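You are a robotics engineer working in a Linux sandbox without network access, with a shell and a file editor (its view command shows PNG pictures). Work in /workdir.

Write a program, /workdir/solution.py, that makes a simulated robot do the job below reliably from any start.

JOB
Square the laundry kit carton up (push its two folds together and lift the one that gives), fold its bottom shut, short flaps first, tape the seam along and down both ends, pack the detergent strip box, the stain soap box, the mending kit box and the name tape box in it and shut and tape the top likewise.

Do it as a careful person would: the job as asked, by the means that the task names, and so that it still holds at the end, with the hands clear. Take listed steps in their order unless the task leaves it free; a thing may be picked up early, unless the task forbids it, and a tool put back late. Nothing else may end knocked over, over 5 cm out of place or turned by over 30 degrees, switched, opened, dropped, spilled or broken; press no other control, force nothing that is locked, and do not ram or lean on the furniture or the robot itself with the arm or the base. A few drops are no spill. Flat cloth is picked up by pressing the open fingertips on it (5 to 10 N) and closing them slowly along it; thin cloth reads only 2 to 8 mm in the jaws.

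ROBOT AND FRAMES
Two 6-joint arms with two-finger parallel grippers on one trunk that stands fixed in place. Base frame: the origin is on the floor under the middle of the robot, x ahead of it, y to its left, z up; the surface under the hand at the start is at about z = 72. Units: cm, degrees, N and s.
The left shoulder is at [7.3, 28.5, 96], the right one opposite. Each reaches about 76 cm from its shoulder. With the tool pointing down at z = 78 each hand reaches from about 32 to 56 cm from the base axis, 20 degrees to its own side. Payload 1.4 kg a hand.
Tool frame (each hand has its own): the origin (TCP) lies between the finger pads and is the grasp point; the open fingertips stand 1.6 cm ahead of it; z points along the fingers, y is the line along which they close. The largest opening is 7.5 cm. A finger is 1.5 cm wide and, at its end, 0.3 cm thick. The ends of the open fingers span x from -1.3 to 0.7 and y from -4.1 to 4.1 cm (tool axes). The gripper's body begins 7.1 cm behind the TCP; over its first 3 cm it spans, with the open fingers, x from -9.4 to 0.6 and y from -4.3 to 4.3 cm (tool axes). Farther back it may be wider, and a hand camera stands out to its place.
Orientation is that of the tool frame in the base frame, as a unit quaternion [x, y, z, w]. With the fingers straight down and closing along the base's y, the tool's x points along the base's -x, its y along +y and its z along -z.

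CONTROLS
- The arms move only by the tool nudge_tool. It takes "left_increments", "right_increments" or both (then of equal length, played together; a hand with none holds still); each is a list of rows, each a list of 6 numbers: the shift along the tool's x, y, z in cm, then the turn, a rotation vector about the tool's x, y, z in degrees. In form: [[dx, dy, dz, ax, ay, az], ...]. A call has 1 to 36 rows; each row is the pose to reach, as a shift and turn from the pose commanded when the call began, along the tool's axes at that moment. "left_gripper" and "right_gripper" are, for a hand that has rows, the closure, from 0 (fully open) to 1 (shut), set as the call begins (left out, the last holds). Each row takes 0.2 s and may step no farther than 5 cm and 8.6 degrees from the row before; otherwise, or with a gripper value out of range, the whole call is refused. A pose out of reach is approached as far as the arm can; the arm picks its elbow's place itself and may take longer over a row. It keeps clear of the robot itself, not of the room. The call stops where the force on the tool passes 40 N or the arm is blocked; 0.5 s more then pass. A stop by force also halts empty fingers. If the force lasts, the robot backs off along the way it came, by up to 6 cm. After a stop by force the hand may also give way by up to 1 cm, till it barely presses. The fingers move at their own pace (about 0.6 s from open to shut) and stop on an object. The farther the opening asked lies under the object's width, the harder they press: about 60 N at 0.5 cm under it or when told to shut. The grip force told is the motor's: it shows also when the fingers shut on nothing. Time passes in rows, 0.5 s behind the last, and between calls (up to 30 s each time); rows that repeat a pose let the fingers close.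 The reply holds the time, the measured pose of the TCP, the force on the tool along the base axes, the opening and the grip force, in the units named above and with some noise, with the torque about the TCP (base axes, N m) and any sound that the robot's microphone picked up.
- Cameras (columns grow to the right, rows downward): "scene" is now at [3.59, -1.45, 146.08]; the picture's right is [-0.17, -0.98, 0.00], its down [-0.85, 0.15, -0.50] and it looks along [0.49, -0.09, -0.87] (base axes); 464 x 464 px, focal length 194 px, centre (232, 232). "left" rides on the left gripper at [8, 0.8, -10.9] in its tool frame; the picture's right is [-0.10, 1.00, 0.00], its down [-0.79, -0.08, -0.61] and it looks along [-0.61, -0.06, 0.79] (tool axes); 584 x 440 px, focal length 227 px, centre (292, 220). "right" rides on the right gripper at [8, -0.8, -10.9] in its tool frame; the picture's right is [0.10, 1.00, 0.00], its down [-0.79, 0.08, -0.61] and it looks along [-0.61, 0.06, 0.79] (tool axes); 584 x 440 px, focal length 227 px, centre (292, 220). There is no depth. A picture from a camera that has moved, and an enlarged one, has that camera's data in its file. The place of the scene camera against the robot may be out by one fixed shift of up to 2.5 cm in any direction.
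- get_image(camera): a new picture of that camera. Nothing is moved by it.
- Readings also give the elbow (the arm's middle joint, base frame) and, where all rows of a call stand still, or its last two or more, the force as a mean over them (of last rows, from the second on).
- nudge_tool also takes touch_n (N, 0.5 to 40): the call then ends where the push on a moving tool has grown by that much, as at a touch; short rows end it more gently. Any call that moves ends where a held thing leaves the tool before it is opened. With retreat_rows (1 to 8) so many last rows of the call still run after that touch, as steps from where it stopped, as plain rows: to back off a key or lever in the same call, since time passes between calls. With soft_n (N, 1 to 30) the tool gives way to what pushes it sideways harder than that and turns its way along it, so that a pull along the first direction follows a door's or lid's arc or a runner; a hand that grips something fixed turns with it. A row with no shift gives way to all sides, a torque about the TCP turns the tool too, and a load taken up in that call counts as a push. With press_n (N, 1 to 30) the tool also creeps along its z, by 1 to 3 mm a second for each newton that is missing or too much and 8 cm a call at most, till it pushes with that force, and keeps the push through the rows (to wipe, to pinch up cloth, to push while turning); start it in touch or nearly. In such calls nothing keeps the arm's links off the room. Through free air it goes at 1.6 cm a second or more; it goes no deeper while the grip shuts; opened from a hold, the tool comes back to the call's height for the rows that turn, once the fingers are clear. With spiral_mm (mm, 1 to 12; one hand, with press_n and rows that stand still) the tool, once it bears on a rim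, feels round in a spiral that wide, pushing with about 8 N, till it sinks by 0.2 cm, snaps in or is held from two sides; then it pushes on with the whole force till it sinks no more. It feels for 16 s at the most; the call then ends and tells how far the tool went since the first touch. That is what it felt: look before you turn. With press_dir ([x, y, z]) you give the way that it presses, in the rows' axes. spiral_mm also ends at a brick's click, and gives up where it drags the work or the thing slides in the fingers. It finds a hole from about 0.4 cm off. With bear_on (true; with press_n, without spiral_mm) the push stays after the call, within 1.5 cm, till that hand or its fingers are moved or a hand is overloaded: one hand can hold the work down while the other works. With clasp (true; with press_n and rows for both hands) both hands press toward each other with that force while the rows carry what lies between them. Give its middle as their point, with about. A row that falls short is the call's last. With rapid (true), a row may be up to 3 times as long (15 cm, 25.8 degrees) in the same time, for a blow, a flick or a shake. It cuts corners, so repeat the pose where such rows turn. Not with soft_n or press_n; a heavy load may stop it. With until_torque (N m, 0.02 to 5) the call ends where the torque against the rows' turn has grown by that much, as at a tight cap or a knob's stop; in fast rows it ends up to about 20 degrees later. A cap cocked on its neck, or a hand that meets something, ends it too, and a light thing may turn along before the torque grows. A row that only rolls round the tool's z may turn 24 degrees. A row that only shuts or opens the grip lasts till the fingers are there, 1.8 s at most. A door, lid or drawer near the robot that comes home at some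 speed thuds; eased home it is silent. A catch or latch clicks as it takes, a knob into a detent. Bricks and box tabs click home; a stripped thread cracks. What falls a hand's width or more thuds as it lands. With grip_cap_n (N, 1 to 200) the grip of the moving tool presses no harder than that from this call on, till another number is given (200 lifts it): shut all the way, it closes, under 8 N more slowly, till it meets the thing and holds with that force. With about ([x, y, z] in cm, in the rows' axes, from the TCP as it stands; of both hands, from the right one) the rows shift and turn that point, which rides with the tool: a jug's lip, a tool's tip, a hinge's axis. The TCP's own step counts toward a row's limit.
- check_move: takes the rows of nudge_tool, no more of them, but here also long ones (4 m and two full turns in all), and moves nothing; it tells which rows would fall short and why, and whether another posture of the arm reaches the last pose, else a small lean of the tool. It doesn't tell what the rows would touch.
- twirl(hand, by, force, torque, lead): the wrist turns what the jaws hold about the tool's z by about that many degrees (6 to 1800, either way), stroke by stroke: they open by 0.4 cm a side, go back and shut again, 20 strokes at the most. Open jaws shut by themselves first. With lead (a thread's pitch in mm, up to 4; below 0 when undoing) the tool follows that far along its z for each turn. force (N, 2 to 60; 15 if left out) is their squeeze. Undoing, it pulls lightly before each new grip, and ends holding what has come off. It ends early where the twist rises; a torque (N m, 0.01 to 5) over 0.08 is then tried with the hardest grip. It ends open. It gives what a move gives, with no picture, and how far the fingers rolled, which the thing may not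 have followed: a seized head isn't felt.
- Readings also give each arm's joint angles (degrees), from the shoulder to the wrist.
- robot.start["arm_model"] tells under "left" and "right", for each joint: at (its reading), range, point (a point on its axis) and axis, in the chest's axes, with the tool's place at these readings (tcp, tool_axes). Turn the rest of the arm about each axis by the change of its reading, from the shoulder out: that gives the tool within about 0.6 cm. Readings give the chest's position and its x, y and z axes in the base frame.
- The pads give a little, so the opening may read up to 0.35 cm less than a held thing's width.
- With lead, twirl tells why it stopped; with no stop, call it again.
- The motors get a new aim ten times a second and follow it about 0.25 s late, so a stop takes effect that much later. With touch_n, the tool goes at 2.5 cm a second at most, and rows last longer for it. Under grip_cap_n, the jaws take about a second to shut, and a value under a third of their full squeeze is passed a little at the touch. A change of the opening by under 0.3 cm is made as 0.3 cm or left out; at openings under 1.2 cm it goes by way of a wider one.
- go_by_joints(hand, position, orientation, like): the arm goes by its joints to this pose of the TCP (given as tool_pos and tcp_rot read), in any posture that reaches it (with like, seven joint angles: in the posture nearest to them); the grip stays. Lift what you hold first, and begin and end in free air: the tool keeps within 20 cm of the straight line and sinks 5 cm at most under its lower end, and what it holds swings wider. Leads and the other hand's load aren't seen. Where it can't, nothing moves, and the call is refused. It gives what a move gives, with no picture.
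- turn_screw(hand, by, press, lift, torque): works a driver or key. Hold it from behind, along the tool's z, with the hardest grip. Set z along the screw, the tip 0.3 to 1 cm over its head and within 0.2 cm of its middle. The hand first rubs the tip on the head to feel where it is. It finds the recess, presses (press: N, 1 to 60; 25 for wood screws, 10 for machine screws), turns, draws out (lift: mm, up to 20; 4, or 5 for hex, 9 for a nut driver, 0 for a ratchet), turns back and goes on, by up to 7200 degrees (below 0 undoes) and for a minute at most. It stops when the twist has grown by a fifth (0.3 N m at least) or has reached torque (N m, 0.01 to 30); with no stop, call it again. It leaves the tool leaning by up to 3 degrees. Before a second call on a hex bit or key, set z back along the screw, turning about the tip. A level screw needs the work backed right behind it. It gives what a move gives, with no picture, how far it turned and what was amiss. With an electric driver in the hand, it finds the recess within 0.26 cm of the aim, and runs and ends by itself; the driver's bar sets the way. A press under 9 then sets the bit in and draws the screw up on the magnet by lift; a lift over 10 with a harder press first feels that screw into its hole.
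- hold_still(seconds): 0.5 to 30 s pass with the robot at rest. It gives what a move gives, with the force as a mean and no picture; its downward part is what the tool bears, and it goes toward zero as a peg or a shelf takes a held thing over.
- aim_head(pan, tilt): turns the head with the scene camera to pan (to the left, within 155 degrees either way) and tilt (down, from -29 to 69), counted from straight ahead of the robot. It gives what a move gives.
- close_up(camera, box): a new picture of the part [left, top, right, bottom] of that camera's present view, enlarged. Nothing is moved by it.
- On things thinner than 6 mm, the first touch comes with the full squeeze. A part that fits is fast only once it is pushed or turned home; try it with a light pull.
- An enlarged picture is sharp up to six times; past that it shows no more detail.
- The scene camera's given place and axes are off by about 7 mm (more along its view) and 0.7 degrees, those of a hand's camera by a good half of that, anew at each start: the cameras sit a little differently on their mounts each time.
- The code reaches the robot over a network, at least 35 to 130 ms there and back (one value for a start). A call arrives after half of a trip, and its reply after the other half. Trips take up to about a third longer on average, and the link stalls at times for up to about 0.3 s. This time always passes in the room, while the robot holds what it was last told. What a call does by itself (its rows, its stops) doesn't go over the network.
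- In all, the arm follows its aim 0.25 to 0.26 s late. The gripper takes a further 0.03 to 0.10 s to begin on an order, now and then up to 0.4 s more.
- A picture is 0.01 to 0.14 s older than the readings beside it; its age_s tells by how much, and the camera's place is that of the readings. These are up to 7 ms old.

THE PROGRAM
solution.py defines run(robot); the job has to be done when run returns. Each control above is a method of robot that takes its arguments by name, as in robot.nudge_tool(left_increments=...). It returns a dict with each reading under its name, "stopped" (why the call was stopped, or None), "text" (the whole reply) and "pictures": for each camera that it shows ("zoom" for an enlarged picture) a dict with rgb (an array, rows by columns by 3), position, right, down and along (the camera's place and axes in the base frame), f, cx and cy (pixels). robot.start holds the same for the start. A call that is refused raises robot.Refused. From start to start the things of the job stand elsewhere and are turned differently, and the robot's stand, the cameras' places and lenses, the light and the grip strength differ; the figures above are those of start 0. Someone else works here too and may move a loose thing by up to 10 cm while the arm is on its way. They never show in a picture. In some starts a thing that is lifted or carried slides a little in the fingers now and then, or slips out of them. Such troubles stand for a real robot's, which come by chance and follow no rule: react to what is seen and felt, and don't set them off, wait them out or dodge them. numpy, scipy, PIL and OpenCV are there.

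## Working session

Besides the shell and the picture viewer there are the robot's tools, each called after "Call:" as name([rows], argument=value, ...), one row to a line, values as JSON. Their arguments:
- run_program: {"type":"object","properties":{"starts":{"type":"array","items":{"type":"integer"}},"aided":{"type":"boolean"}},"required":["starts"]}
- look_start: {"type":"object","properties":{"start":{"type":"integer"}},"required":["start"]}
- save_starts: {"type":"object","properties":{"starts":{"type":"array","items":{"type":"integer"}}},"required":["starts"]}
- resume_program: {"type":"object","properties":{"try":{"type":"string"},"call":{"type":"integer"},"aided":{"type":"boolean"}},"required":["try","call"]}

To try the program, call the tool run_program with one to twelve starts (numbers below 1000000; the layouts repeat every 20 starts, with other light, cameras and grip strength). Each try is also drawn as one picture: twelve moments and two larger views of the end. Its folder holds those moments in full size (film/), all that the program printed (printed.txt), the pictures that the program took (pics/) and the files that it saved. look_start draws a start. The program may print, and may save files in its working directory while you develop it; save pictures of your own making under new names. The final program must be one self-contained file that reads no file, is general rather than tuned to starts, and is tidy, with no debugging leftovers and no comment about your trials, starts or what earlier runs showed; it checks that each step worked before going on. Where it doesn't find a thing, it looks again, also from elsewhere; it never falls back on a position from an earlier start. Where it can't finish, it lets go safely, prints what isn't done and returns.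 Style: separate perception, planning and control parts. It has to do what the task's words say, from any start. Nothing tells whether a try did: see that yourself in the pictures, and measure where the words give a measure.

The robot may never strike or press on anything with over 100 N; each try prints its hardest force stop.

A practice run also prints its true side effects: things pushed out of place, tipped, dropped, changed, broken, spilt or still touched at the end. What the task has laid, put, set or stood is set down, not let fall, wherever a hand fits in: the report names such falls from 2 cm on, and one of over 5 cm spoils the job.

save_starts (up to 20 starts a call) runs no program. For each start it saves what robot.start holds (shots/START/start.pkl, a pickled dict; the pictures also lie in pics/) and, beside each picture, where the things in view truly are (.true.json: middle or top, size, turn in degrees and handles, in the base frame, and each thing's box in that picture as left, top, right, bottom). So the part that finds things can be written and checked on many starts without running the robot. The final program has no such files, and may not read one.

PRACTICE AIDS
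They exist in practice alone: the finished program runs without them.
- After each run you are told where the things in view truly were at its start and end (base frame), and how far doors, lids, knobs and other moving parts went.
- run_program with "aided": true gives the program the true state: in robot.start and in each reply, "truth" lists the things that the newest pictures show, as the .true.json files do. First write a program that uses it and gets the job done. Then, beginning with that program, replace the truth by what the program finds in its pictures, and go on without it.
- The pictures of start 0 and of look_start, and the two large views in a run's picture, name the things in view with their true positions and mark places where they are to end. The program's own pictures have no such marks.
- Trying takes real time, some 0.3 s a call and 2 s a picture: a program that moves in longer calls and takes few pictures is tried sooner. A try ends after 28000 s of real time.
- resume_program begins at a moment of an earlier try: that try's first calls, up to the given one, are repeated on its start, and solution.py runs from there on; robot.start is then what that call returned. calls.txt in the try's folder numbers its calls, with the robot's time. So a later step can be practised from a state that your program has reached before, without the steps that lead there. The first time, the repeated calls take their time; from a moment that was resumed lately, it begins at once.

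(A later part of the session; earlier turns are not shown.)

View /workdir/runs/149_start1003/film.png

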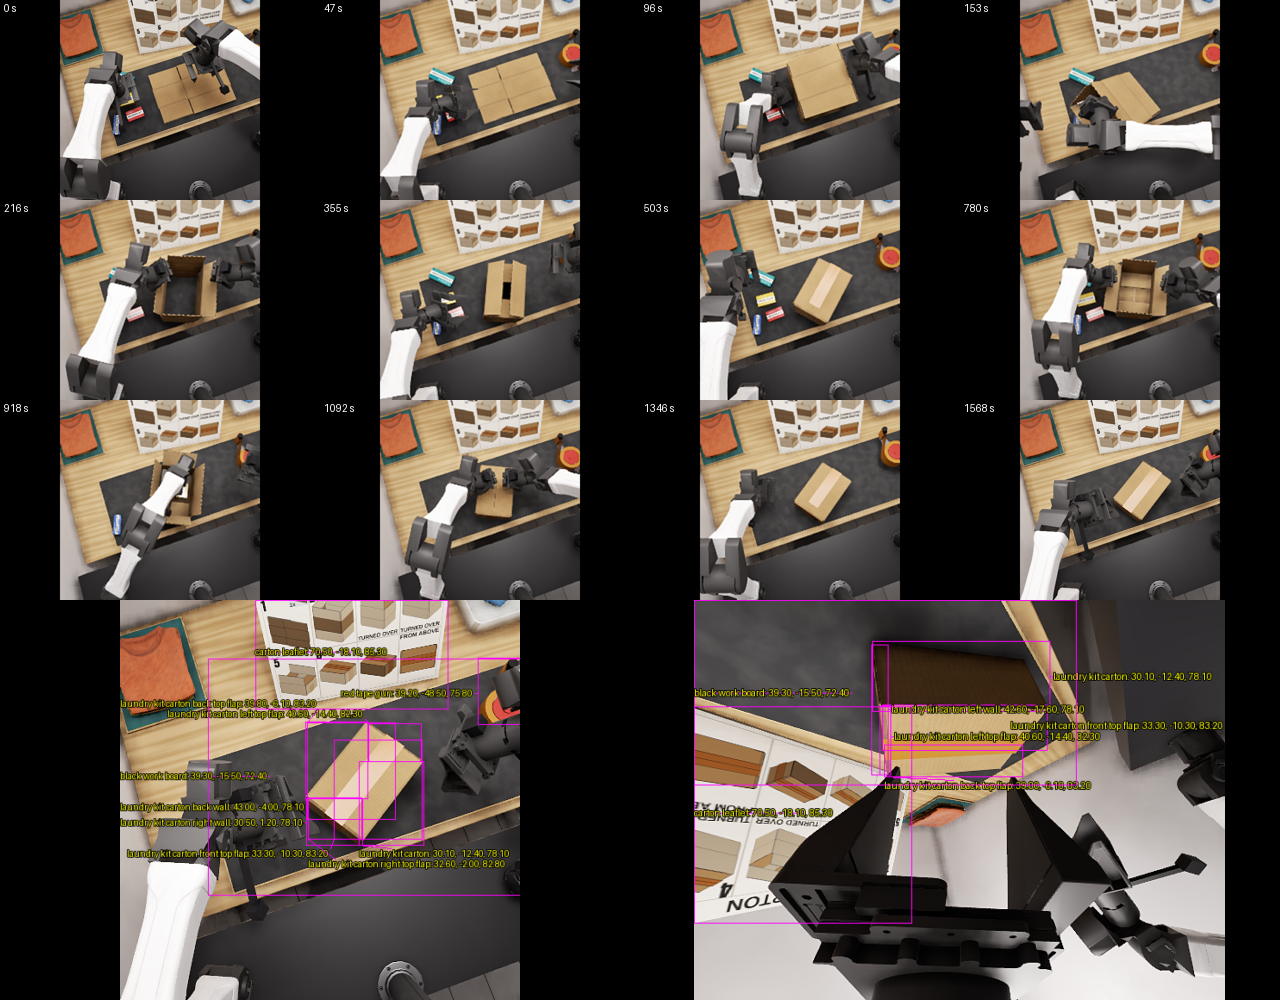

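Call:
run_program(starts=[1006,1007,1008,1009,1010])

```text
start 1006: the program ran to its end; ended at 1659 s after 761 calls; force stops 0; side effects: none; picture: runs/150_start1006/film.png
truly, at the start (base frame, cm): laundry kit carton middle [35.7, -9.1, 73.1], turned -91.0 degrees; detergent strip box middle [46.7, 16.0, 74.3], turned 88.0 degrees; laundry kit carton inside top [31.2, -9.0, 80.7], turned -91.0 degrees; stain soap box middle [36.3, 22.6, 74.4], turned -13.0 degrees; mending kit box middle [32.1, 13.4, 74.0], turned -88.0 degrees; name tape box middle [35.2, 5.3, 74.1], turned 179.0 degrees; laundry kit carton left bottom flap middle [27.3, -5.5, 73.7], turned to 0.0 degrees (shut 90.0, open 0.0); laundry kit carton left wall middle [35.8, -5.6, 73.7], turned to 2.0 degrees (shut 90.0, open 0.0); laundry kit carton front bottom flap middle [26.8, -9.0, 73.1], turned to 0.0 degrees (shut 90.0, open 0.0); black work board middle [36.5, -17.6, 72.4], turned -91.0 degrees; laundry kit carton left top flap middle [44.3, -5.8, 73.7], turned to 0.0 degrees (shut 90.0, open 0.0); laundry kit carton back wall middle [35.4, -24.1, 74.0], turned to 178.0 degrees (shut 90.0, open 0.0); laundry kit carton back bottom flap middle [26.5, -23.9, 74.0], turned to 0.0 degrees (shut 90.0, open 0.0); laundry kit carton front top flap middle [44.6, -9.3, 73.1], turned to 0.0 degrees (shut 90.0, open 0.0); laundry kit carton right bottom flap middle [26.9, -27.5, 73.3], turned to -0.0 degrees (shut 90.0, open 0.0); laundry kit carton right wall middle [35.4, -27.6, 73.3], turned to 2.0 degrees (shut 90.0, open 0.0)
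truly, at the end (base frame, cm): laundry kit carton middle [29.9, -14.4, 78.1], turned 122.0 degrees; laundry kit carton right top flap middle [32.5, -4.4, 82.8], turned to 90.0 degrees (shut 90.0, open 0.0); laundry kit carton front top flap middle [33.1, -12.4, 83.2], turned to 90.2 degrees (shut 90.0, open 0.0); laundry kit carton right wall middle [30.6, -1.1, 78.1], turned to 92.1 degrees (shut 90.0, open 0.0); laundry kit carton back top flap middle [40.0, -8.7, 83.2], turned to 90.3 degrees (shut 90.0, open 0.0); laundry kit carton left top flap middle [40.6, -16.8, 82.2], turned to 100.0 degrees (shut 90.0, open 0.0); laundry kit carton back wall middle [43.2, -6.7, 78.1], turned to 87.9 degrees (shut 90.0, open 0.0); black work board middle [36.6, -17.7, 72.4], turned -91.0 degrees; laundry kit carton left wall middle [42.5, -20.0, 78.1], turned to 92.1 degrees (shut 90.0, open 0.0); carton leaflet middle [69.0, -8.7, 85.3], turned -87.0 degrees
truly, parts that move: laundry kit carton left bottom flap turns from 90 (shut) to 0 (open) degrees: 0 at the start, 0 to 164.4 on the way, 89.7 at the end; laundry kit carton left wall turns from 90 (shut) to 0 (open) degrees: 2 at the start, 2 to 134.5 on the way, 92.1 at the end; laundry kit carton front bottom flap turns from 90 (shut) to 0 (open) degrees: 0 at the start, -28.6 to 90.6 on the way, 90 at the end; laundry kit carton left top flap turns from 90 (shut) to 0 (open) degrees: 0 at the start, -55.8 to 164.3 on the way, 100 at the end; laundry kit carton back wall turns from 90 (shut) to 0 (open) degrees: 178 at the start, 45.5 to 178 on the way, 87.9 at the end; laundry kit carton back bottom flap turns from 90 (shut) to 0 (open) degrees: 0 at the start, -40.5 to 90.6 on the way, 90 at the end; laundry kit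 carton front top flap turns from 90 (shut) to 0 (open) degrees: 0 at the start, -37.2 to 91.1 on the way, 90.2 at the end; laundry kit carton right bottom flap turns from 90 (shut) to 0 (open) degrees: -0 at the start, -0 to 162.5 on the way, 89.7 at the end

start 1007: the program ran to its end; ended at 1016 s after 494 calls; force stops 0; side effects: none; picture: runs/150_start1007/film.png
truly, at the start (base frame, cm): laundry kit carton middle [34.7, -2.9, 73.1], turned -92.0 degrees; detergent strip box middle [53.7, 18.3, 74.3], turned 18.0 degrees; laundry kit carton inside top [30.3, -2.8, 80.7], turned -92.0 degrees; stain soap box middle [40.4, 17.2, 74.4], turned -65.0 degrees; mending kit box middle [31.5, 19.7, 74.0], turned -89.0 degrees; name tape box middle [24.0, 21.9, 74.1], turned -95.0 degrees; laundry kit carton front bottom flap middle [25.9, -2.6, 73.1], turned to 0.0 degrees (shut 90.0, open 0.0); laundry kit carton left bottom flap middle [26.4, 0.9, 73.7], turned to 0.0 degrees (shut 90.0, open 0.0); laundry kit carton back bottom flap middle [25.4, -17.6, 74.0], turned to 0.0 degrees (shut 90.0, open 0.0); laundry kit carton left wall middle [34.9, 0.6, 73.7], turned to 2.0 degrees (shut 90.0, open 0.0); black work board middle [35.5, -11.5, 72.4], turned -92.0 degrees; laundry kit carton back wall middle [34.3, -17.9, 74.0], turned to 178.0 degrees (shut 90.0, open 0.0); laundry kit carton right bottom flap middle [25.7, -21.2, 73.3], turned to -0.0 degrees (shut 90.0, open 0.0); laundry kit carton right wall middle [34.2, -21.4, 73.3], turned to 2.0 degrees (shut 90.0, open 0.0); laundry kit carton left top flap middle [43.4, 0.3, 73.7], turned to 0.0 degrees (shut 90.0, open 0.0); laundry kit carton front top flap middle [43.6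, -3.2, 73.1], turned to 0.0 degrees (shut 90.0, open 0.0)
truly, at the end (base frame, cm): laundry kit carton middle [37.2, 3.2, 78.1], turned -27.0 degrees; detergent strip box middle [63.4, 16.7, 73.4], turned -166.0 degrees; laundry kit carton inside top [33.7, -3.7, 73.7], turned -27.0 degrees; stain soap box middle [40.4, 17.2, 74.4], turned -65.0 degrees; mending kit box middle [31.5, 19.7, 74.0], turned -89.0 degrees; name tape box middle [24.1, 21.9, 74.1], turned -95.0 degrees; laundry kit carton left top flap middle [21.9, 2.2, 86.1], turned to -29.4 degrees (shut 90.0, open 0.0); laundry kit carton back top flap middle [29.5, -11.6, 86.8], turned to -20.0 degrees (shut 90.0, open 0.0); laundry kit carton front top flap middle [37.7, 4.3, 86.8], turned to -18.4 degrees (shut 90.0, open 0.0); laundry kit carton left wall middle [23.6, 1.4, 78.1], turned to 91.0 degrees (shut 90.0, open 0.0); laundry kit carton back wall middle [30.1, -10.4, 78.1], turned to 89.0 degrees (shut 90.0, open 0.0); laundry kit carton left bottom flap middle [27.0, -0.4, 73.9], turned to 96.8 degrees (shut 90.0, open 0.0); laundry kit carton front bottom flap middle [35.5, -0.2, 73.1], turned to 90.5 degrees (shut 90.0, open 0.0); laundry kit carton right top flap middle [45.6, -9.6, 85.9], turned to -34.9 degrees (shut 90.0, open 0.0); black work board middle [35.5, -11.5, 72.4], turned -92.0 degrees; laundry kit carton right wall middle [43.6, -8.6, 78.1], turned to 91.0 degrees (shut 90.0, open 0.0)
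truly, parts that move: laundry kit carton front bottom flap turns from 90 (shut) to 0 (open) degrees: 0 at the start, -32.3 to 90.8 on the way, 90.5 at the end; laundry kit carton left bottom flap turns from 90 (shut) to 0 (open) degrees: 0 at the start, 0 to 164 on the way, 96.8 at the end; laundry kit carton back bottom flap turns from 90 (shut) to 0 (open) degrees: 0 at the start, -41.8 to 90.8 on the way, 90.5 at the end; laundry kit carton left wall turns from 90 (shut) to 0 (open) degrees: 2 at the start, 2 to 134.6 on the way, 91 at the end; laundry kit carton back wall turns from 90 (shut) to 0 (open) degrees: 178 at the start, 45.4 to 178 on the way, 89 at the end; laundry kit carton right bottom flap turns from 90 (shut) to 0 (open) degrees: -0 at the start, -0 to 165.1 on the way, 93 at the end; laundry kit carton right wall turns from 90 (shut) to 0 (open) degrees: 2 at the start, 2 to 134.6 on the way, 91 at the end; laundry kit carton left top flap turns from 90 (shut) to 0 (open) degrees: 0 at the start, -54.5 to 0.1 on the way, -29.4 at the end
the tape gun has slipped out of the fingers; trying again
something in the carton is in the way of the detergent strip box; trying again
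Stopped: the detergent strip box cannot be pushed within reach. Not done: pack the four boxes; fold the top shut; tape the top; put the tape gun back.

start 1008: the program ran to its end; ended at 1601 s after 776 calls; force stops 0; side effects: none; picture: runs/150_start1008/film.png
truly, at the start (base frame, cm): laundry kit carton middle [41.3, -7.6, 73.1], turned -92.0 degrees; detergent strip box middle [54.7, 11.9, 74.3], turned 163.0 degrees; laundry kit carton inside top [36.9, -7.4, 80.7], turned -92.0 degrees; stain soap box middle [46.0, 26.6, 74.4], turned -52.0 degrees; mending kit box middle [38.2, 15.0, 74.0], turned -89.0 degrees; name tape box middle [34.9, 7.2, 74.1], turned 1.0 degrees; laundry kit carton back bottom flap middle [31.8, -22.2, 74.0], turned to 0.0 degrees (shut 90.0, open 0.0); laundry kit carton front bottom flap middle [32.4, -7.3, 73.1], turned to 0.0 degrees (shut 90.0, open 0.0); laundry kit carton right bottom flap middle [32.1, -25.8, 73.3], turned to -0.0 degrees (shut 90.0, open 0.0); laundry kit carton left bottom flap middle [33.0, -3.8, 73.7], turned to 0.0 degrees (shut 90.0, open 0.0); laundry kit carton back wall middle [40.7, -22.6, 74.0], turned to 178.0 degrees (shut 90.0, open 0.0); black work board middle [42.0, -16.1, 72.4], turned -92.0 degrees; laundry kit carton right wall middle [40.6, -26.1, 73.3], turned to 2.0 degrees (shut 90.0, open 0.0); laundry kit carton left wall middle [41.5, -4.1, 73.7], turned to 2.0 degrees (shut 90.0, open 0.0); laundry kit carton back top flap middle [49.6, -23.0, 74.0], turned to 0.0 degrees (shut 90.0, open 0.0); laundry kit carton left top flap middle [50.0, -4.5, 73.7], turned to 0.0 degrees (shut 90.0, open 0.0)
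truly, at the end (base frame, cm): laundry kit carton middle [31.1, -12.7, 78.1], turned 123.0 degrees; laundry kit carton right top flap middle [33.4, -2.4, 82.8], turned to 90.0 degrees (shut 90.0, open 0.0); laundry kit carton right wall middle [31.4, 0.8, 78.1], turned to 90.2 degrees (shut 90.0, open 0.0); laundry kit carton back top flap middle [40.8, -6.5, 83.2], turned to 90.3 degrees (shut 90.0, open 0.0); laundry kit carton front top flap middle [34.3, -10.6, 83.2], turned to 90.3 degrees (shut 90.0, open 0.0); laundry kit carton back wall middle [44.0, -4.4, 78.1], turned to 89.8 degrees (shut 90.0, open 0.0); laundry kit carton left top flap middle [41.6, -14.7, 82.2], turned to 99.5 degrees (shut 90.0, open 0.0); laundry kit carton front bottom flap middle [34.3, -10.6, 73.1], turned to 90.0 degrees (shut 90.0, open 0.0); laundry kit carton left wall middle [43.7, -17.9, 78.1], turned to 90.2 degrees (shut 90.0, open 0.0); black work board middle [42.0, -16.2, 72.4], turned -92.0 degrees
truly, parts that move: laundry kit carton back bottom flap turns from 90 (shut) to 0 (open) degrees: 0 at the start, -39.3 to 90.9 on the way, 90 at the end; laundry kit carton front bottom flap turns from 90 (shut) to 0 (open) degrees: 0 at the start, -36.4 to 90.8 on the way, 90 at the end; laundry kit carton right bottom flap turns from 90 (shut) to 0 (open) degrees: -0 at the start, -0 to 162 on the way, 89.7 at the end; laundry kit carton left bottom flap turns from 90 (shut) to 0 (open) degrees: 0 at the start, 0 to 164.5 on the way, 89.7 at the end; laundry kit carton back wall turns from 90 (shut) to 0 (open) degrees: 178 at the start, 45.3 to 178 on the way, 89.8 at the end; laundry kit carton right wall turns from 90 (shut) to 0 (open) degrees: 2 at the start, 2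 to 134.7 on the way, 90.2 at the end; laundry kit carton left wall turns from 90 (shut) to 0 (open) degrees: 2 at the start, 2 to 134.7 on the way, 90.2 at the end; laundry kit carton back top flap turns from 90 (shut) to 0 (open) degrees: 0 at the start, -40.7 to 90.3 on the way, 90.3 at the end
something in the carton is in the way of the detergent strip box; trying again

start 1009: the program ran to its end; ended at 888 s after 457 calls; force stops 1, the hardest at 40 N; side effects: none; picture: runs/150_start1009/film.png
truly, at the start (base frame, cm): detergent strip box middle [61.3, -19.2, 74.3], turned -7.0 degrees; laundry kit carton inside top [32.6, -18.3, 80.7], turned -135.0 degrees; stain soap box middle [55.6, 2.4, 74.4], turned -75.0 degrees; mending kit box middle [40.7, -3.8, 74.0], turned 131.0 degrees; name tape box middle [45.0, 4.0, 74.1], turned -138.0 degrees; laundry kit carton back top flap middle [31.5, -38.3, 74.0], turned to 0.0 degrees (shut 90.0, open 0.0); laundry kit carton back wall middle [25.2, -32.1, 74.0], turned to 178.0 degrees (shut 90.0, open 0.0); laundry kit carton front top flap middle [42.1, -27.7, 73.1], turned to 0.0 degrees (shut 90.0, open 0.0); black work board middle [30.5, -28.2, 72.4], turned -135.0 degrees; laundry kit carton left top flap middle [44.3, -25.0, 73.7], turned to 0.0 degrees (shut 90.0, open 0.0); carton leaflet middle [50.9, -55.5, 85.3], turned -144.0 degrees; laundry kit carton left wall middle [38.3, -19.0, 73.7], turned to 2.0 degrees (shut 90.0, open 0.0); laundry kit carton left bottom flap middle [32.3, -13.0, 73.7], turned to 0.0 degrees (shut 90.0, open 0.0); laundry kit carton back bottom flap middle [18.9, -25.8, 74.0], turned to 0.0 degrees (shut 90.0, open 0.0); laundry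 kit carton front bottom flap middle [29.5, -15.2, 73.1], turned to 0.0 degrees (shut 90.0, open 0.0); red tape gun middle [7.5, -51.8, 75.8], turned -45.0 degrees
truly, at the end (base frame, cm): laundry kit carton middle [34.6, -16.7, 73.1], turned -105.0 degrees; detergent strip box middle [61.3, -19.3, 74.3], turned -7.0 degrees; laundry kit carton inside top [30.3, -15.6, 80.7], turned -105.0 degrees; stain soap box middle [55.7, 2.4, 74.4], turned -75.0 degrees; mending kit box middle [61.4, -9.1, 74.0], turned 30.0 degrees; name tape box middle [46.2, 6.3, 74.1], turned -137.0 degrees; laundry kit carton right wall middle [31.8, -27.2, 80.8], turned to 92.3 degrees (shut 90.0, open 0.0); laundry kit carton right top flap middle [40.0, -29.3, 80.7], turned to 1.5 degrees (shut 90.0, open 0.0); laundry kit carton right bottom flap middle [28.7, -22.5, 80.6], turned to 97.0 degrees (shut 90.0, open 0.0); laundry kit carton back wall middle [34.8, -16.1, 88.4], turned to 87.7 degrees (shut 90.0, open 0.0); laundry kit carton back top flap middle [43.3, -18.4, 88.3], turned to 1.4 degrees (shut 90.0, open 0.0); laundry kit carton back bottom flap middle [29.9, -14.8, 84.6], turned to 90.5 degrees (shut 90.0, open 0.0); black work board middle [30.5, -28.2, 72.4], turned -135.0 degrees; laundry kit carton front bottom flap middle [29.7, -15.4, 76.9], turned to 90.5 degrees (shut 90.0, open 0.0); red tape gun middle [23.7, -48.3, 75.8], turned 43.0 degrees; laundry kit carton left bottom flap middle [32.6, -8.2, 80.9], turned to 98.4 degrees (shut 90.0, open 0.0)
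truly, parts that move: laundry kit carton back top flap turns from 90 (shut) to 0 (open) degrees: 0 at the start, 0 to 2 on the way, 1.4 at the end; laundry kit carton back wall turns from 90 (shut) to 0 (open) degrees: 178 at the start, 45.4 to 178 on the way, 87.7 at the end; laundry kit carton front top flap turns from 90 (shut) to 0 (open) degrees: 0 at the start, -0.3 to 2.4 on the way, 1.4 at the end; laundry kit carton left top flap turns from 90 (shut) to 0 (open) degrees: 0 at the start, 0 to 0.8 on the way, 0.8 at the end; laundry kit carton left wall turns from 90 (shut) to 0 (open) degrees: 2 at the start, 2 to 134.6 on the way, 92.3 at the end; laundry kit carton left bottom flap turns from 90 (shut) to 0 (open) degrees: 0 at the start, 0 to 165.1 on the way, 98.4 at the end; laundry kit carton back bottom flap turns from 90 (shut) to 0 (open) degrees: 0 at the start, -38.2 to 90.6 on the way, 90.5 at the end; laundry kit carton front bottom flap turns from 90 (shut) to 0 (open) degrees: 0 at the start, -38.1 to 90.6 on the way, 90.5 at the end
the tape gun was not gripped; trying again
the tape gun was not gripped; trying again
Stopped: the carton is not seen as it should be. Not done: turn the carton over; pack the four boxes; fold the top shut; tape the top; put the tape gun back.

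start 1010: the program ran to its end; ended at 1947 s after 1035 calls; force stops 5, the hardest at 49 N; side effects: none; picture: runs/150_start1010/film.png
truly, at the start (base frame, cm): detergent strip box middle [59.0, -16.4, 74.3], turned 22.0 degrees; laundry kit carton inside top [32.9, -17.1, 80.7], turned -134.0 degrees; stain soap box middle [67.4, -7.0, 74.4], turned 148.0 degrees; mending kit box middle [48.9, -1.2, 74.0], turned -131.0 degrees; name tape box middle [44.9, 5.5, 74.1], turned -137.0 degrees; laundry kit carton back top flap middle [32.1, -37.1, 74.0], turned to 0.0 degrees (shut 90.0, open 0.0); laundry kit carton back wall middle [25.7, -30.9, 74.0], turned to 178.0 degrees (shut 90.0, open 0.0); black work board middle [30.9, -27.0, 72.4], turned -134.0 degrees; laundry kit carton front top flap middle [42.5, -26.3, 73.1], turned to 0.0 degrees (shut 90.0, open 0.0); laundry kit carton left top flap middle [44.7, -23.5, 73.7], turned to 0.0 degrees (shut 90.0, open 0.0); laundry kit carton left bottom flap middle [32.4, -11.7, 73.7], turned to 0.0 degrees (shut 90.0, open 0.0); laundry kit carton left wall middle [38.5, -17.6, 73.7], turned to 2.0 degrees (shut 90.0, open 0.0); laundry kit carton back bottom flap middle [19.3, -24.8, 74.0], turned to 0.0 degrees (shut 90.0, open 0.0); laundry kit carton front bottom flap middle [29.7, -14.0, 73.1], turned to 0.0 degrees (shut 90.0, open 0.0); carton leaflet middle [62.2, -46.7, 85.3], turned -133.0 degrees; red tape gun middle [8.2, -50.9, 75.8], turned -44.0 degrees
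truly, at the end (base frame, cm): laundry kit carton middle [31.3, -16.8, 78.1], turned 120.0 degrees; laundry kit carton front top flap middle [34.6, -14.9, 83.2], turned to 90.2 degrees (shut 90.0, open 0.0); laundry kit carton left top flap middle [41.4, -19.2, 82.3], turned to 97.5 degrees (shut 90.0, open 0.0); laundry kit carton right top flap middle [34.2, -6.2, 82.8], turned to 89.9 degrees (shut 90.0, open 0.0); laundry kit carton back top flap middle [41.0, -10.5, 83.2], turned to 90.2 degrees (shut 90.0, open 0.0); laundry kit carton left wall middle [43.4, -22.3, 78.1], turned to 87.5 degrees (shut 90.0, open 0.0); laundry kit carton right wall middle [32.2, -3.0, 78.1], turned to 87.5 degrees (shut 90.0, open 0.0); black work board middle [31.0, -27.0, 72.4], turned -134.0 degrees; laundry kit carton back wall middle [44.3, -8.5, 78.1], turned to 92.5 degrees (shut 90.0, open 0.0); red tape gun middle [9.0, -51.5, 75.8], turned -24.0 degrees; carton leaflet middle [62.2, -46.7, 85.3], turned -133.0 degrees
truly, parts that move: laundry kit carton back top flap turns from 90 (shut) to 0 (open) degrees: 0 at the start, -38.8 to 90.3 on the way, 90.2 at the end; laundry kit carton back wall turns from 90 (shut) to 0 (open) degrees: 178 at the start, 45.4 to 178 on the way, 92.5 at the end; laundry kit carton front top flap turns from 90 (shut) to 0 (open) degrees: 0 at the start, -38.5 to 90.5 on the way, 90.2 at the end; laundry kit carton left top flap turns from 90 (shut) to 0 (open) degrees: 0 at the start, -55.3 to 161.8 on the way, 97.5 at the end; laundry kit carton left bottom flap turns from 90 (shut) to 0 (open) degrees: 0 at the start, 0 to 167.1 on the way, 97.9 at the end; laundry kit carton left wall turns from 90 (shut) to 0 (open) degrees: 2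 at the start, 2 to 134.6 on the way, 87.5 at the end; laundry kit carton back bottom flap turns from 90 (shut) to 0 (open) degrees: 0 at the start, -39.8 to 90.8 on the way, 90 at the end; laundry kit carton front bottom flap turns from 90 (shut) to 0 (open) degrees: 0 at the start, -24.3 to 90.8 on the way, 90 at the end
the tape gun has slipped out of the fingers; trying again
the tape gun was not gripped; trying again
```

```bash
cd /workdir && cat sh.py | head -30; tail -n 25 runs/150_start1009/calls.txt | cut -c1-170; ls runs/150_start1009/pics | grep png | tail -n 14; ls runs/150_start1007/pics | grep png | tail -n 45 | tr '\n' ' '
```

```text
import sys,cv2,numpy as np,glob
d=sys.argv[1]; d=glob.glob(f'/workdir/runs/{d}*')[0]; cols=int(sys.argv[2]); w=int(sys.argv[3])
ims=[]
for n in sys.argv[4:]:
    for f in sorted(glob.glob(f'{d}/v{n}*.png')):
        im=cv2.imread(f); im=cv2.resize(im,(w,int(w*im.shape[0]/im.shape[1])),interpolation=cv2.INTER_AREA); cv2.putText(im,f[-8:-4],(3,14),0,.5,(0,255,0),1); ims.append(im)
h=max(i.shape[0] for i in ims); M=np.zeros((h*((len(ims)+cols-1)//cols),w*cols,3),np.uint8)
for j,i in enumerate(ims): M[h*(j//cols):h*(j//cols)+i.shape[0],w*(j%cols):w*(j%cols)+i.shape[1]]=i
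cv2.imwrite('/workdir/v/m.png',M)
433 857.1 s nudge_tool
434 857.2 s close_up
435 857.3 s get_image
436 857.4 s get_image
437 859.3 s nudge_tool
438 860.3 s nudge_tool
439 862.3 s nudge_tool
440 863.9 s nudge_tool
441 867.7 s nudge_tool
442 869.3 s nudge_tool
443 870.5 s nudge_tool
444 873.4 s nudge_tool
445 875.0 s nudge_tool
446 875.1 s close_up
447 875.2 s get_image
448 875.3 s get_image
449 881.2 s nudge_tool
450 881.3 s close_up
451 881.4 s get_image
452 881.5 s get_image
453 884.8 s nudge_tool
454 884.9 s close_up
455 885.0 s get_image
456 885.1 s get_image
457 887.8 s nudge_tool
478_left.png
479_right.png
482_zoom.png
483_left.png
484_right.png
495_zoom.png
496_left.png
497_right.png
499_zoom.png
500_left.png
501_right.png
503_zoom.png
504_left.png
505_right.png
408_left.png 409_right.png 419_zoom.png 420_left.png 421_right.png 424_zoom.png 425_left.png 426_right.png 437_zoom.png 438_left.png 439_right.png 442_zoom.png 443_left.png 444_right.png 455_zoom.png 456_left.png 457_right.png 460_zoom.png 461_left.png 462_right.png 476_zoom.png 477_left.png 478_right.png 480_zoom.png 481_left.png 482_right.png 492_zoom.png 493_left.png 494_right.png 508_zoom.png 509_left.png 510_right.png 512_left.png 513_zoom.png 515_zoom.png 516_left.png 517_right.png 523_zoom.png 524_left.png 525_right.png 539_zoom.png 540_left.png 541_right.png 543_left.png 544_zoom.png 
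```

```bash
cd /workdir && sed -n 147,250p lib/h_turn.py && grep -n "def find_carton" -B2 -A48 lib/f_cell.py && cat > pm.py <<'E'
import sys,cv2,numpy as np,glob
cols=int(sys.argv[1]); w=int(sys.argv[2]); ims=[]
for a in sys.argv[3:]:
    r,n=a.split(':')
    for f in sorted(glob.glob(f'/workdir/runs/*start{r}/pics/{n}*.png')):
        im=cv2.imread(f); s=w/max(im.shape[1],im.shape[0]*4/3); im=cv2.resize(im,None,fx=s,fy=s,interpolation=cv2.INTER_AREA); cv2.putText(im,r+' '+f.split('/')[-1][:-4],(3,14),0,.5,(0,255,0),1); ims.append(im)
h=max(i.shape[0] for i in ims); M=np.zeros((h*((len(ims)+cols-1)//cols),w*cols,3),np.uint8)
for j,i in enumerate(ims): M[h*(j//cols):h*(j//cols)+i.shape[0],w*(j%cols):w*(j%cols)+i.shape[1]]=i[:,:w]
cv2.imwrite('/workdir/v/m.png',M)
E
python3 pm.py 3 440 1009:482 1009:483 1009:484 1009:495 1009:496 1009:497 1009:499 1009:500 1009:501 1009:503 1009:504 1009:505
```

```text
    def plan_tipping(self, toward, place, turn, pinch, reach, height, roll=56.0):
        """A plan for tipping the carton toward a heading so that it ends at a place, turned a little.

        It tips about the foot edge `reach` ahead of its middle; `pinch` is how far ahead of that middle and how high
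        the short walls are held, and `height` how high its middle stands."""
        start = level(self.carton['x'], self.carton['y'], toward, BOARD_Z)
        edge, middle, stages = np.array([reach, 0, 0]), np.array([0, 0, height]), []
        down = level(*place, toward + turn, BOARD_Z) @ pose(p=[-height, 0, 0])
        landing = apply(down, rot(Y, roll) @ (middle - edge))
        for angle, s, up in ((0, 0, 0), (0.15 * roll, 0.1, 1), (0.4 * roll, 0.3, 1.8), (0.7 * roll, 0.6, 2.1), (roll, 1, 1.9),
                             (roll, 1, -0.2), (0.7 * roll + 27, 1, -0.3), (0.35 * roll + 58, 1, -0.3), (90, 1, -0.1)):
            R = rot(Z, toward + turn * s) @ rot(Y, angle)
            foot = down[:3, 3] if s == 1 else apply(start, middle) * (1 - s) + landing * s - R @ (middle - edge)
            motion = pose(R, [*foot[:2], BOARD_Z + up]) @ pose(p=-edge) @ inv(start)
            stages.append((motion, R[:, 1] * (min(angle, roll) - roll / 2) + Z * turn * (s - 0.5)))
        points = apply(start, [[pinch[0], side * HALF[0], pinch[1]] for side in (1, -1)])
        return self.plan_carry(points, stages, 12, (55, 45, 65, 35), (0, 20, -20, 40, -40), (0.6,))

    def turn_over(self, place):
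        """Tip the carton from its stilts onto a long wall, and on to its shut end."""
        lower, upper = dict.fromkeys(Carton.LOWER, 90), dict.fromkeys(Carton.UPPER, 90)
        for _ in range(4):
            if self.carton.stance == 'upright':
                return
            if self.carton.stance == 'stilts':
                self.shift_to(*place, self.carton['yaw'] + wrapped(heading(self.leftward(place)) - self.carton['yaw'], 180), (5, 15))
                ways, tipping = (self.carton['yaw'] - 90, self.carton['yaw'] + 90), ((-5, 14), HALF[1], WALL + FLAP)
            else:
                ways, tipping = (self.carton['yaw'] - 90,), ((-3.3, 8), WALL + PLY, HALF[1])
            turn = np.clip(wrapped(heading(self.leftward(place)) - self.carton['yaw'], 180), -20, 20)
            plans = {toward: self.plan_tipping(toward, place, turn, *tipping) for toward in ways}
            toward = max(plans, key=lambda toward: plans[toward][0])
            print('  tip', {round(k): round(v[0], 1) for k, v in plans.items()})
            if plans[toward][0] < -0.5:
                raise Failed('the hands cannot tip the carton')
            self.carry(*plans[toward][1:], 9.0)
            yaw = toward + turn + 90
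            stances = [Carton(*place, yaw, 'lying', **upper), Carton(*place, yaw, 'upright', **lower), Carton(*place, yaw, 'stilts', **upper)]
            self.find_carton(stances.pop(self.carton.stance == 'lying'), 9, 20, stances)
        if self.carton.stance != 'upright':
            raise Upset('the carton has not turned over')

    def raising(self, place, toward):
        """The poses of the lying tube's middle as it is lifted by its near end, swung round and pivoted upright."""
        lying, reach = self.carton, WALL + FLAP

        def tilted(edge, yaw, tilt, up=0.0):
            return level(*edge, yaw, BOARD_Z + up) @ pose(rot(Y, tilt)) @ pose(p=[-reach, 0, HALF[1]])

        yaw, edge = lying['yaw'] - 90, place - HALF[1] * rot(Z, toward)[:2, 0]
        start = tilted(lying.foot[:2, 3] + reach * rot(Z, yaw)[:2, 0], yaw, 0)
        hanging, stages = tilted(edge, toward, HANGING, 1.5), [start]
        for s, tilt, up in ((0, 16, 0), (0, HANGING, 1.5), (0.33, HANGING, 1.5), (0.67, HANGING, 1.5)):
            T = tilted((0, 0), yaw + wrapped(toward - yaw) * s, tilt, up)
            T[:2, 3] = start[:2, 3] * (1 - s) + hanging[:2, 3] * s
            stages.append(T)
        return stages + [hanging] + [tilted(edge, toward, tilt) for tilt in np.linspace(HANGING, 90, 7)]

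    def stand_up(self, place):
        """Take the lying tube by the roof's near flap, let it hang, and pivot it upright on its far end."""
        lying, plans = self.carton, []
        aims = [(toward, *(place + share * (lying.foot[:2, 3] - place) + (ahead, 0))) for share, ahead in ((0, 0), (0.8, 0), (0.8, 3))
                for toward in (-80, -72, -90, 70, 80)]
        stages = {aim: self.raising(np.array(aim[1:]), aim[0]) for aim in aims}
        hull = np.array(list(itertools.product(np.linspace(-1, 1, 9), np.linspace(-1, 1, 5), (-1, 1)))) * [WALL + FLAP, *HALF]
        hulls = {aim: np.column_stack([np.vstack([apply(T, hull) for T in way]), np.zeros(len(way) * len(hull))]) for aim, way in stages.items()}
        free = {aim: min(obstacle.distance(balls[len(hull):]) for obstacle in [PLATFORM, *self.obstacles([lying])]) for aim, balls in hulls.items()}
        costs = {aim: max(0.0, 2 - free[aim]) + 0.1 * (i % 5) + 1.0 * (i > 4) for i, aim in enumerate(aims)}

        def way(along, veer, roll, bend, aim):
            z, y = rot(Z, veer) @ X, Z * roll
            grip = pose(np.column_stack([np.cross(y, z), y, z]), [-WALL - FLAP + 2.4, along, HALF[1] - PLY])
            start, bends = stages[aim][0], [bend, bend - 6] + [24] * 5 + [22, 20, 17, 14, 11, 8]
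            bent = start @ shifted(turned(grip, Y, bend, grip[:3, 3]), 0.8 * Z)
            held = [T @ turned(grip, Y, angle, [-WALL, 0, HALF[1]]) for T, angle in zip(stages[aim], bends)]
            return [shifted(bent, -3.2 * start[:3, 0] + 3.5 * Z), shifted(bent, -2.3 * start[:3, 0]), bent, *held, shifted(held[-1], 4 * Z)]

        for side, arm in self.arms.items():
            options = variants(np.array([3, 0, 5.5, -3]) * arm.way, np.array([35, 50, 20, 62, 0]) * -arm.way, (1, -1), (30, 37, 44))
            options = [(0.5 * cost + 0.03 * choice[3] + costs[aim], (*choice, aim)) for cost, choice in options for aim in sorted(aims, key=costs.get)[:8]]
            plans.append((*self.ranked(side, options, way, 5.0, but=[lying])[0][:3], side))
        _, left, choice, side = max(plans, key=lambda plan: plan[0])
        print('  stand', side, round(left, 1), np.array(choice[:4]), np.round(choice[4]), round(free[choice[4]], 1))
        if left < -1.5:
            raise Failed('no hand can stand the carton up')
        arm, poses = self.arms[side], way(*choice)
        self.make_way(self.other(side).side, np.vstack([*arm.kin.balls(arm.kin.solve(np.array(poses)), OPEN), hulls[choice[4]][::3]]))
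        self.go(side, poses[0], 5.0)
        self.confirm(lying)
        self.reach(**{side: poses[1:3]}, speed=8)
        self.move(**{side: poses[3]}, speed=3, grip={side: 0.0}, hold=2)
        self.move(**{side: poses[4:9]}, speed=8, spin=25, hold=3)
        self.move(**{side: shifted(poses[9], -2.5 * Z)}, speed=1.5, touch_n=4)
        low = np.clip(arm.aim[2, 3] - poses[9][2, 3], -2.5, 1.0) - 0.15
        self.move(**{side: [shifted(T, low * Z * k) for T, k in zip(poses[10:-1], (1, 1, 0.9, 0.7, 0.4, 0))]}, speed=5)
        self.move(**{side: shifted(arm.aim, -2 * Z)}, speed=2, touch_n=4)
        self.move(**{side: arm.aim}, grip={side: 4.0}, hold=3)
        self.move(**{side: shifted(arm.aim, 7 * Z)}, speed=10)
        toward, x, y = choice[4]
        self.find_carton(Carton(x, y, toward - 90, 'stilts'), 9, 20, [lying, lying.changed(x=x, y=y, yaw=toward + 90)])
        if self.carton.stance == 'lying':
            raise Upset('the carton has fallen back')
225-        return apply(self.board.foot, [[x + i * half_x, y + j * half_y, height] for i in (-1, 0, 1) for j in (-1, 0, 1)])
226-
227:    def find_carton(self, expected, span=5.0, turn=12.0, instead=(), **doubts):
228-        """Look at the carton, from more places if need be, and fit it as expected or in another stance; returns the views."""
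229-        self.carton, views, guesses = expected, [], [expected, *instead]
230-        if expected.limp:
231-            guesses[1:1], doubts = [expected.changed(spread=spread) for spread in (100, 112)], {**doubts, 'spread': 6}
232-        for attempt in range(3):
233-            views += self.watch(expected, elsewhere=attempt > 0)
234-            fits = []
235-            for guess in guesses:
236-                fits.append(fitted(guess, views, span + 5 * attempt, turn + 15 * attempt, self.loose([expected]), **doubts))
237-                if fits[-1][1] > 0.72:
238-                    break
239-            found, rating = max(fits, key=lambda fit: fit[1])
240-            if rating > 0.5:
241-                self.carton = found
242-                return views
243-        raise Failed('the carton is not seen as it should be')
244-
245-    # ---- the first survey
246-
247-    def survey(self):
248-        """Find the board and the things on it, and calibrate the arms and cameras on them."""
249-        views = [self.view_of(camera, picture) for camera, picture in self.robot.start['pictures'].items()]
250-        carton = search(Carton(36, -12, 70, 'lying', spread=2), views, (22, 16), 50, 3, 2.5)[0]
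251-        carton = search(carton, views, 4, 8, 1.5, 2)[0]
252-        board = search(Board(carton['x'], carton['y'], carton['yaw'] - 90), views, (8, 0), 24, 2, 2, [carton])[0]
253-        self.board, self.carton = board, Carton(carton['x'], carton['y'], carton['yaw'], 'stilts')
254-        self.gun = Gun(*apply(board.foot, [3, -33, 0])[:2], board['yaw'])
255-        views = []
256-        for side, places in (('right', ((0, 0, 14, 20), (0, 0, 12, 18), (0, 6, 14, 18), (0, -8, 14, 16), (0, -26, 15, 18))),
257-                             ('left', ((0, 0, 14, 20), (0, 0, 12, 18), (0, -3, 14, 18), (0, 12, 14, 16), (2, 30, 16, 16)))):
258-            for place in places:
259-                if side == 'right' and not views:
260-                    self.make_way('left', np.column_stack([self.patch(-6, -6, 8, 10, 25), np.full(9, 8)]))
261-                taken = [view.posture for view in views if view.camera == side]
262-                views.append(self.look_from(side, self.patch(*place), unlike=taken, near=28, far=48))
263-        self.board, self.carton = self.calibrate(board, carton, views)
264-        self.margin = 0.0
265-        self.back_off(self.carton)
266-        self.calibrate_scene()
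267-        self.gun = None
268-        views.append(self.view('scene'))
269-        self.gun = self.find(Gun(*apply(self.board.foot, [3, -30, 0])[:2], self.board['yaw']), 'right', (12, 14), 45, views)
270-        for name in Packet.KINDS:
271-            guess = Packet(*apply(self.board.foot, [3, 30, 0])[:2], self.board['yaw'], name)
272-            self.packets[name] = self.find(guess, 'left', (22, 18), 90, views[-3:])
273-
274-    def find(self, guess, side, span, turn, views):
275-        """Find a thing in some views or, failing that, in fresh ones of one hand."""
```

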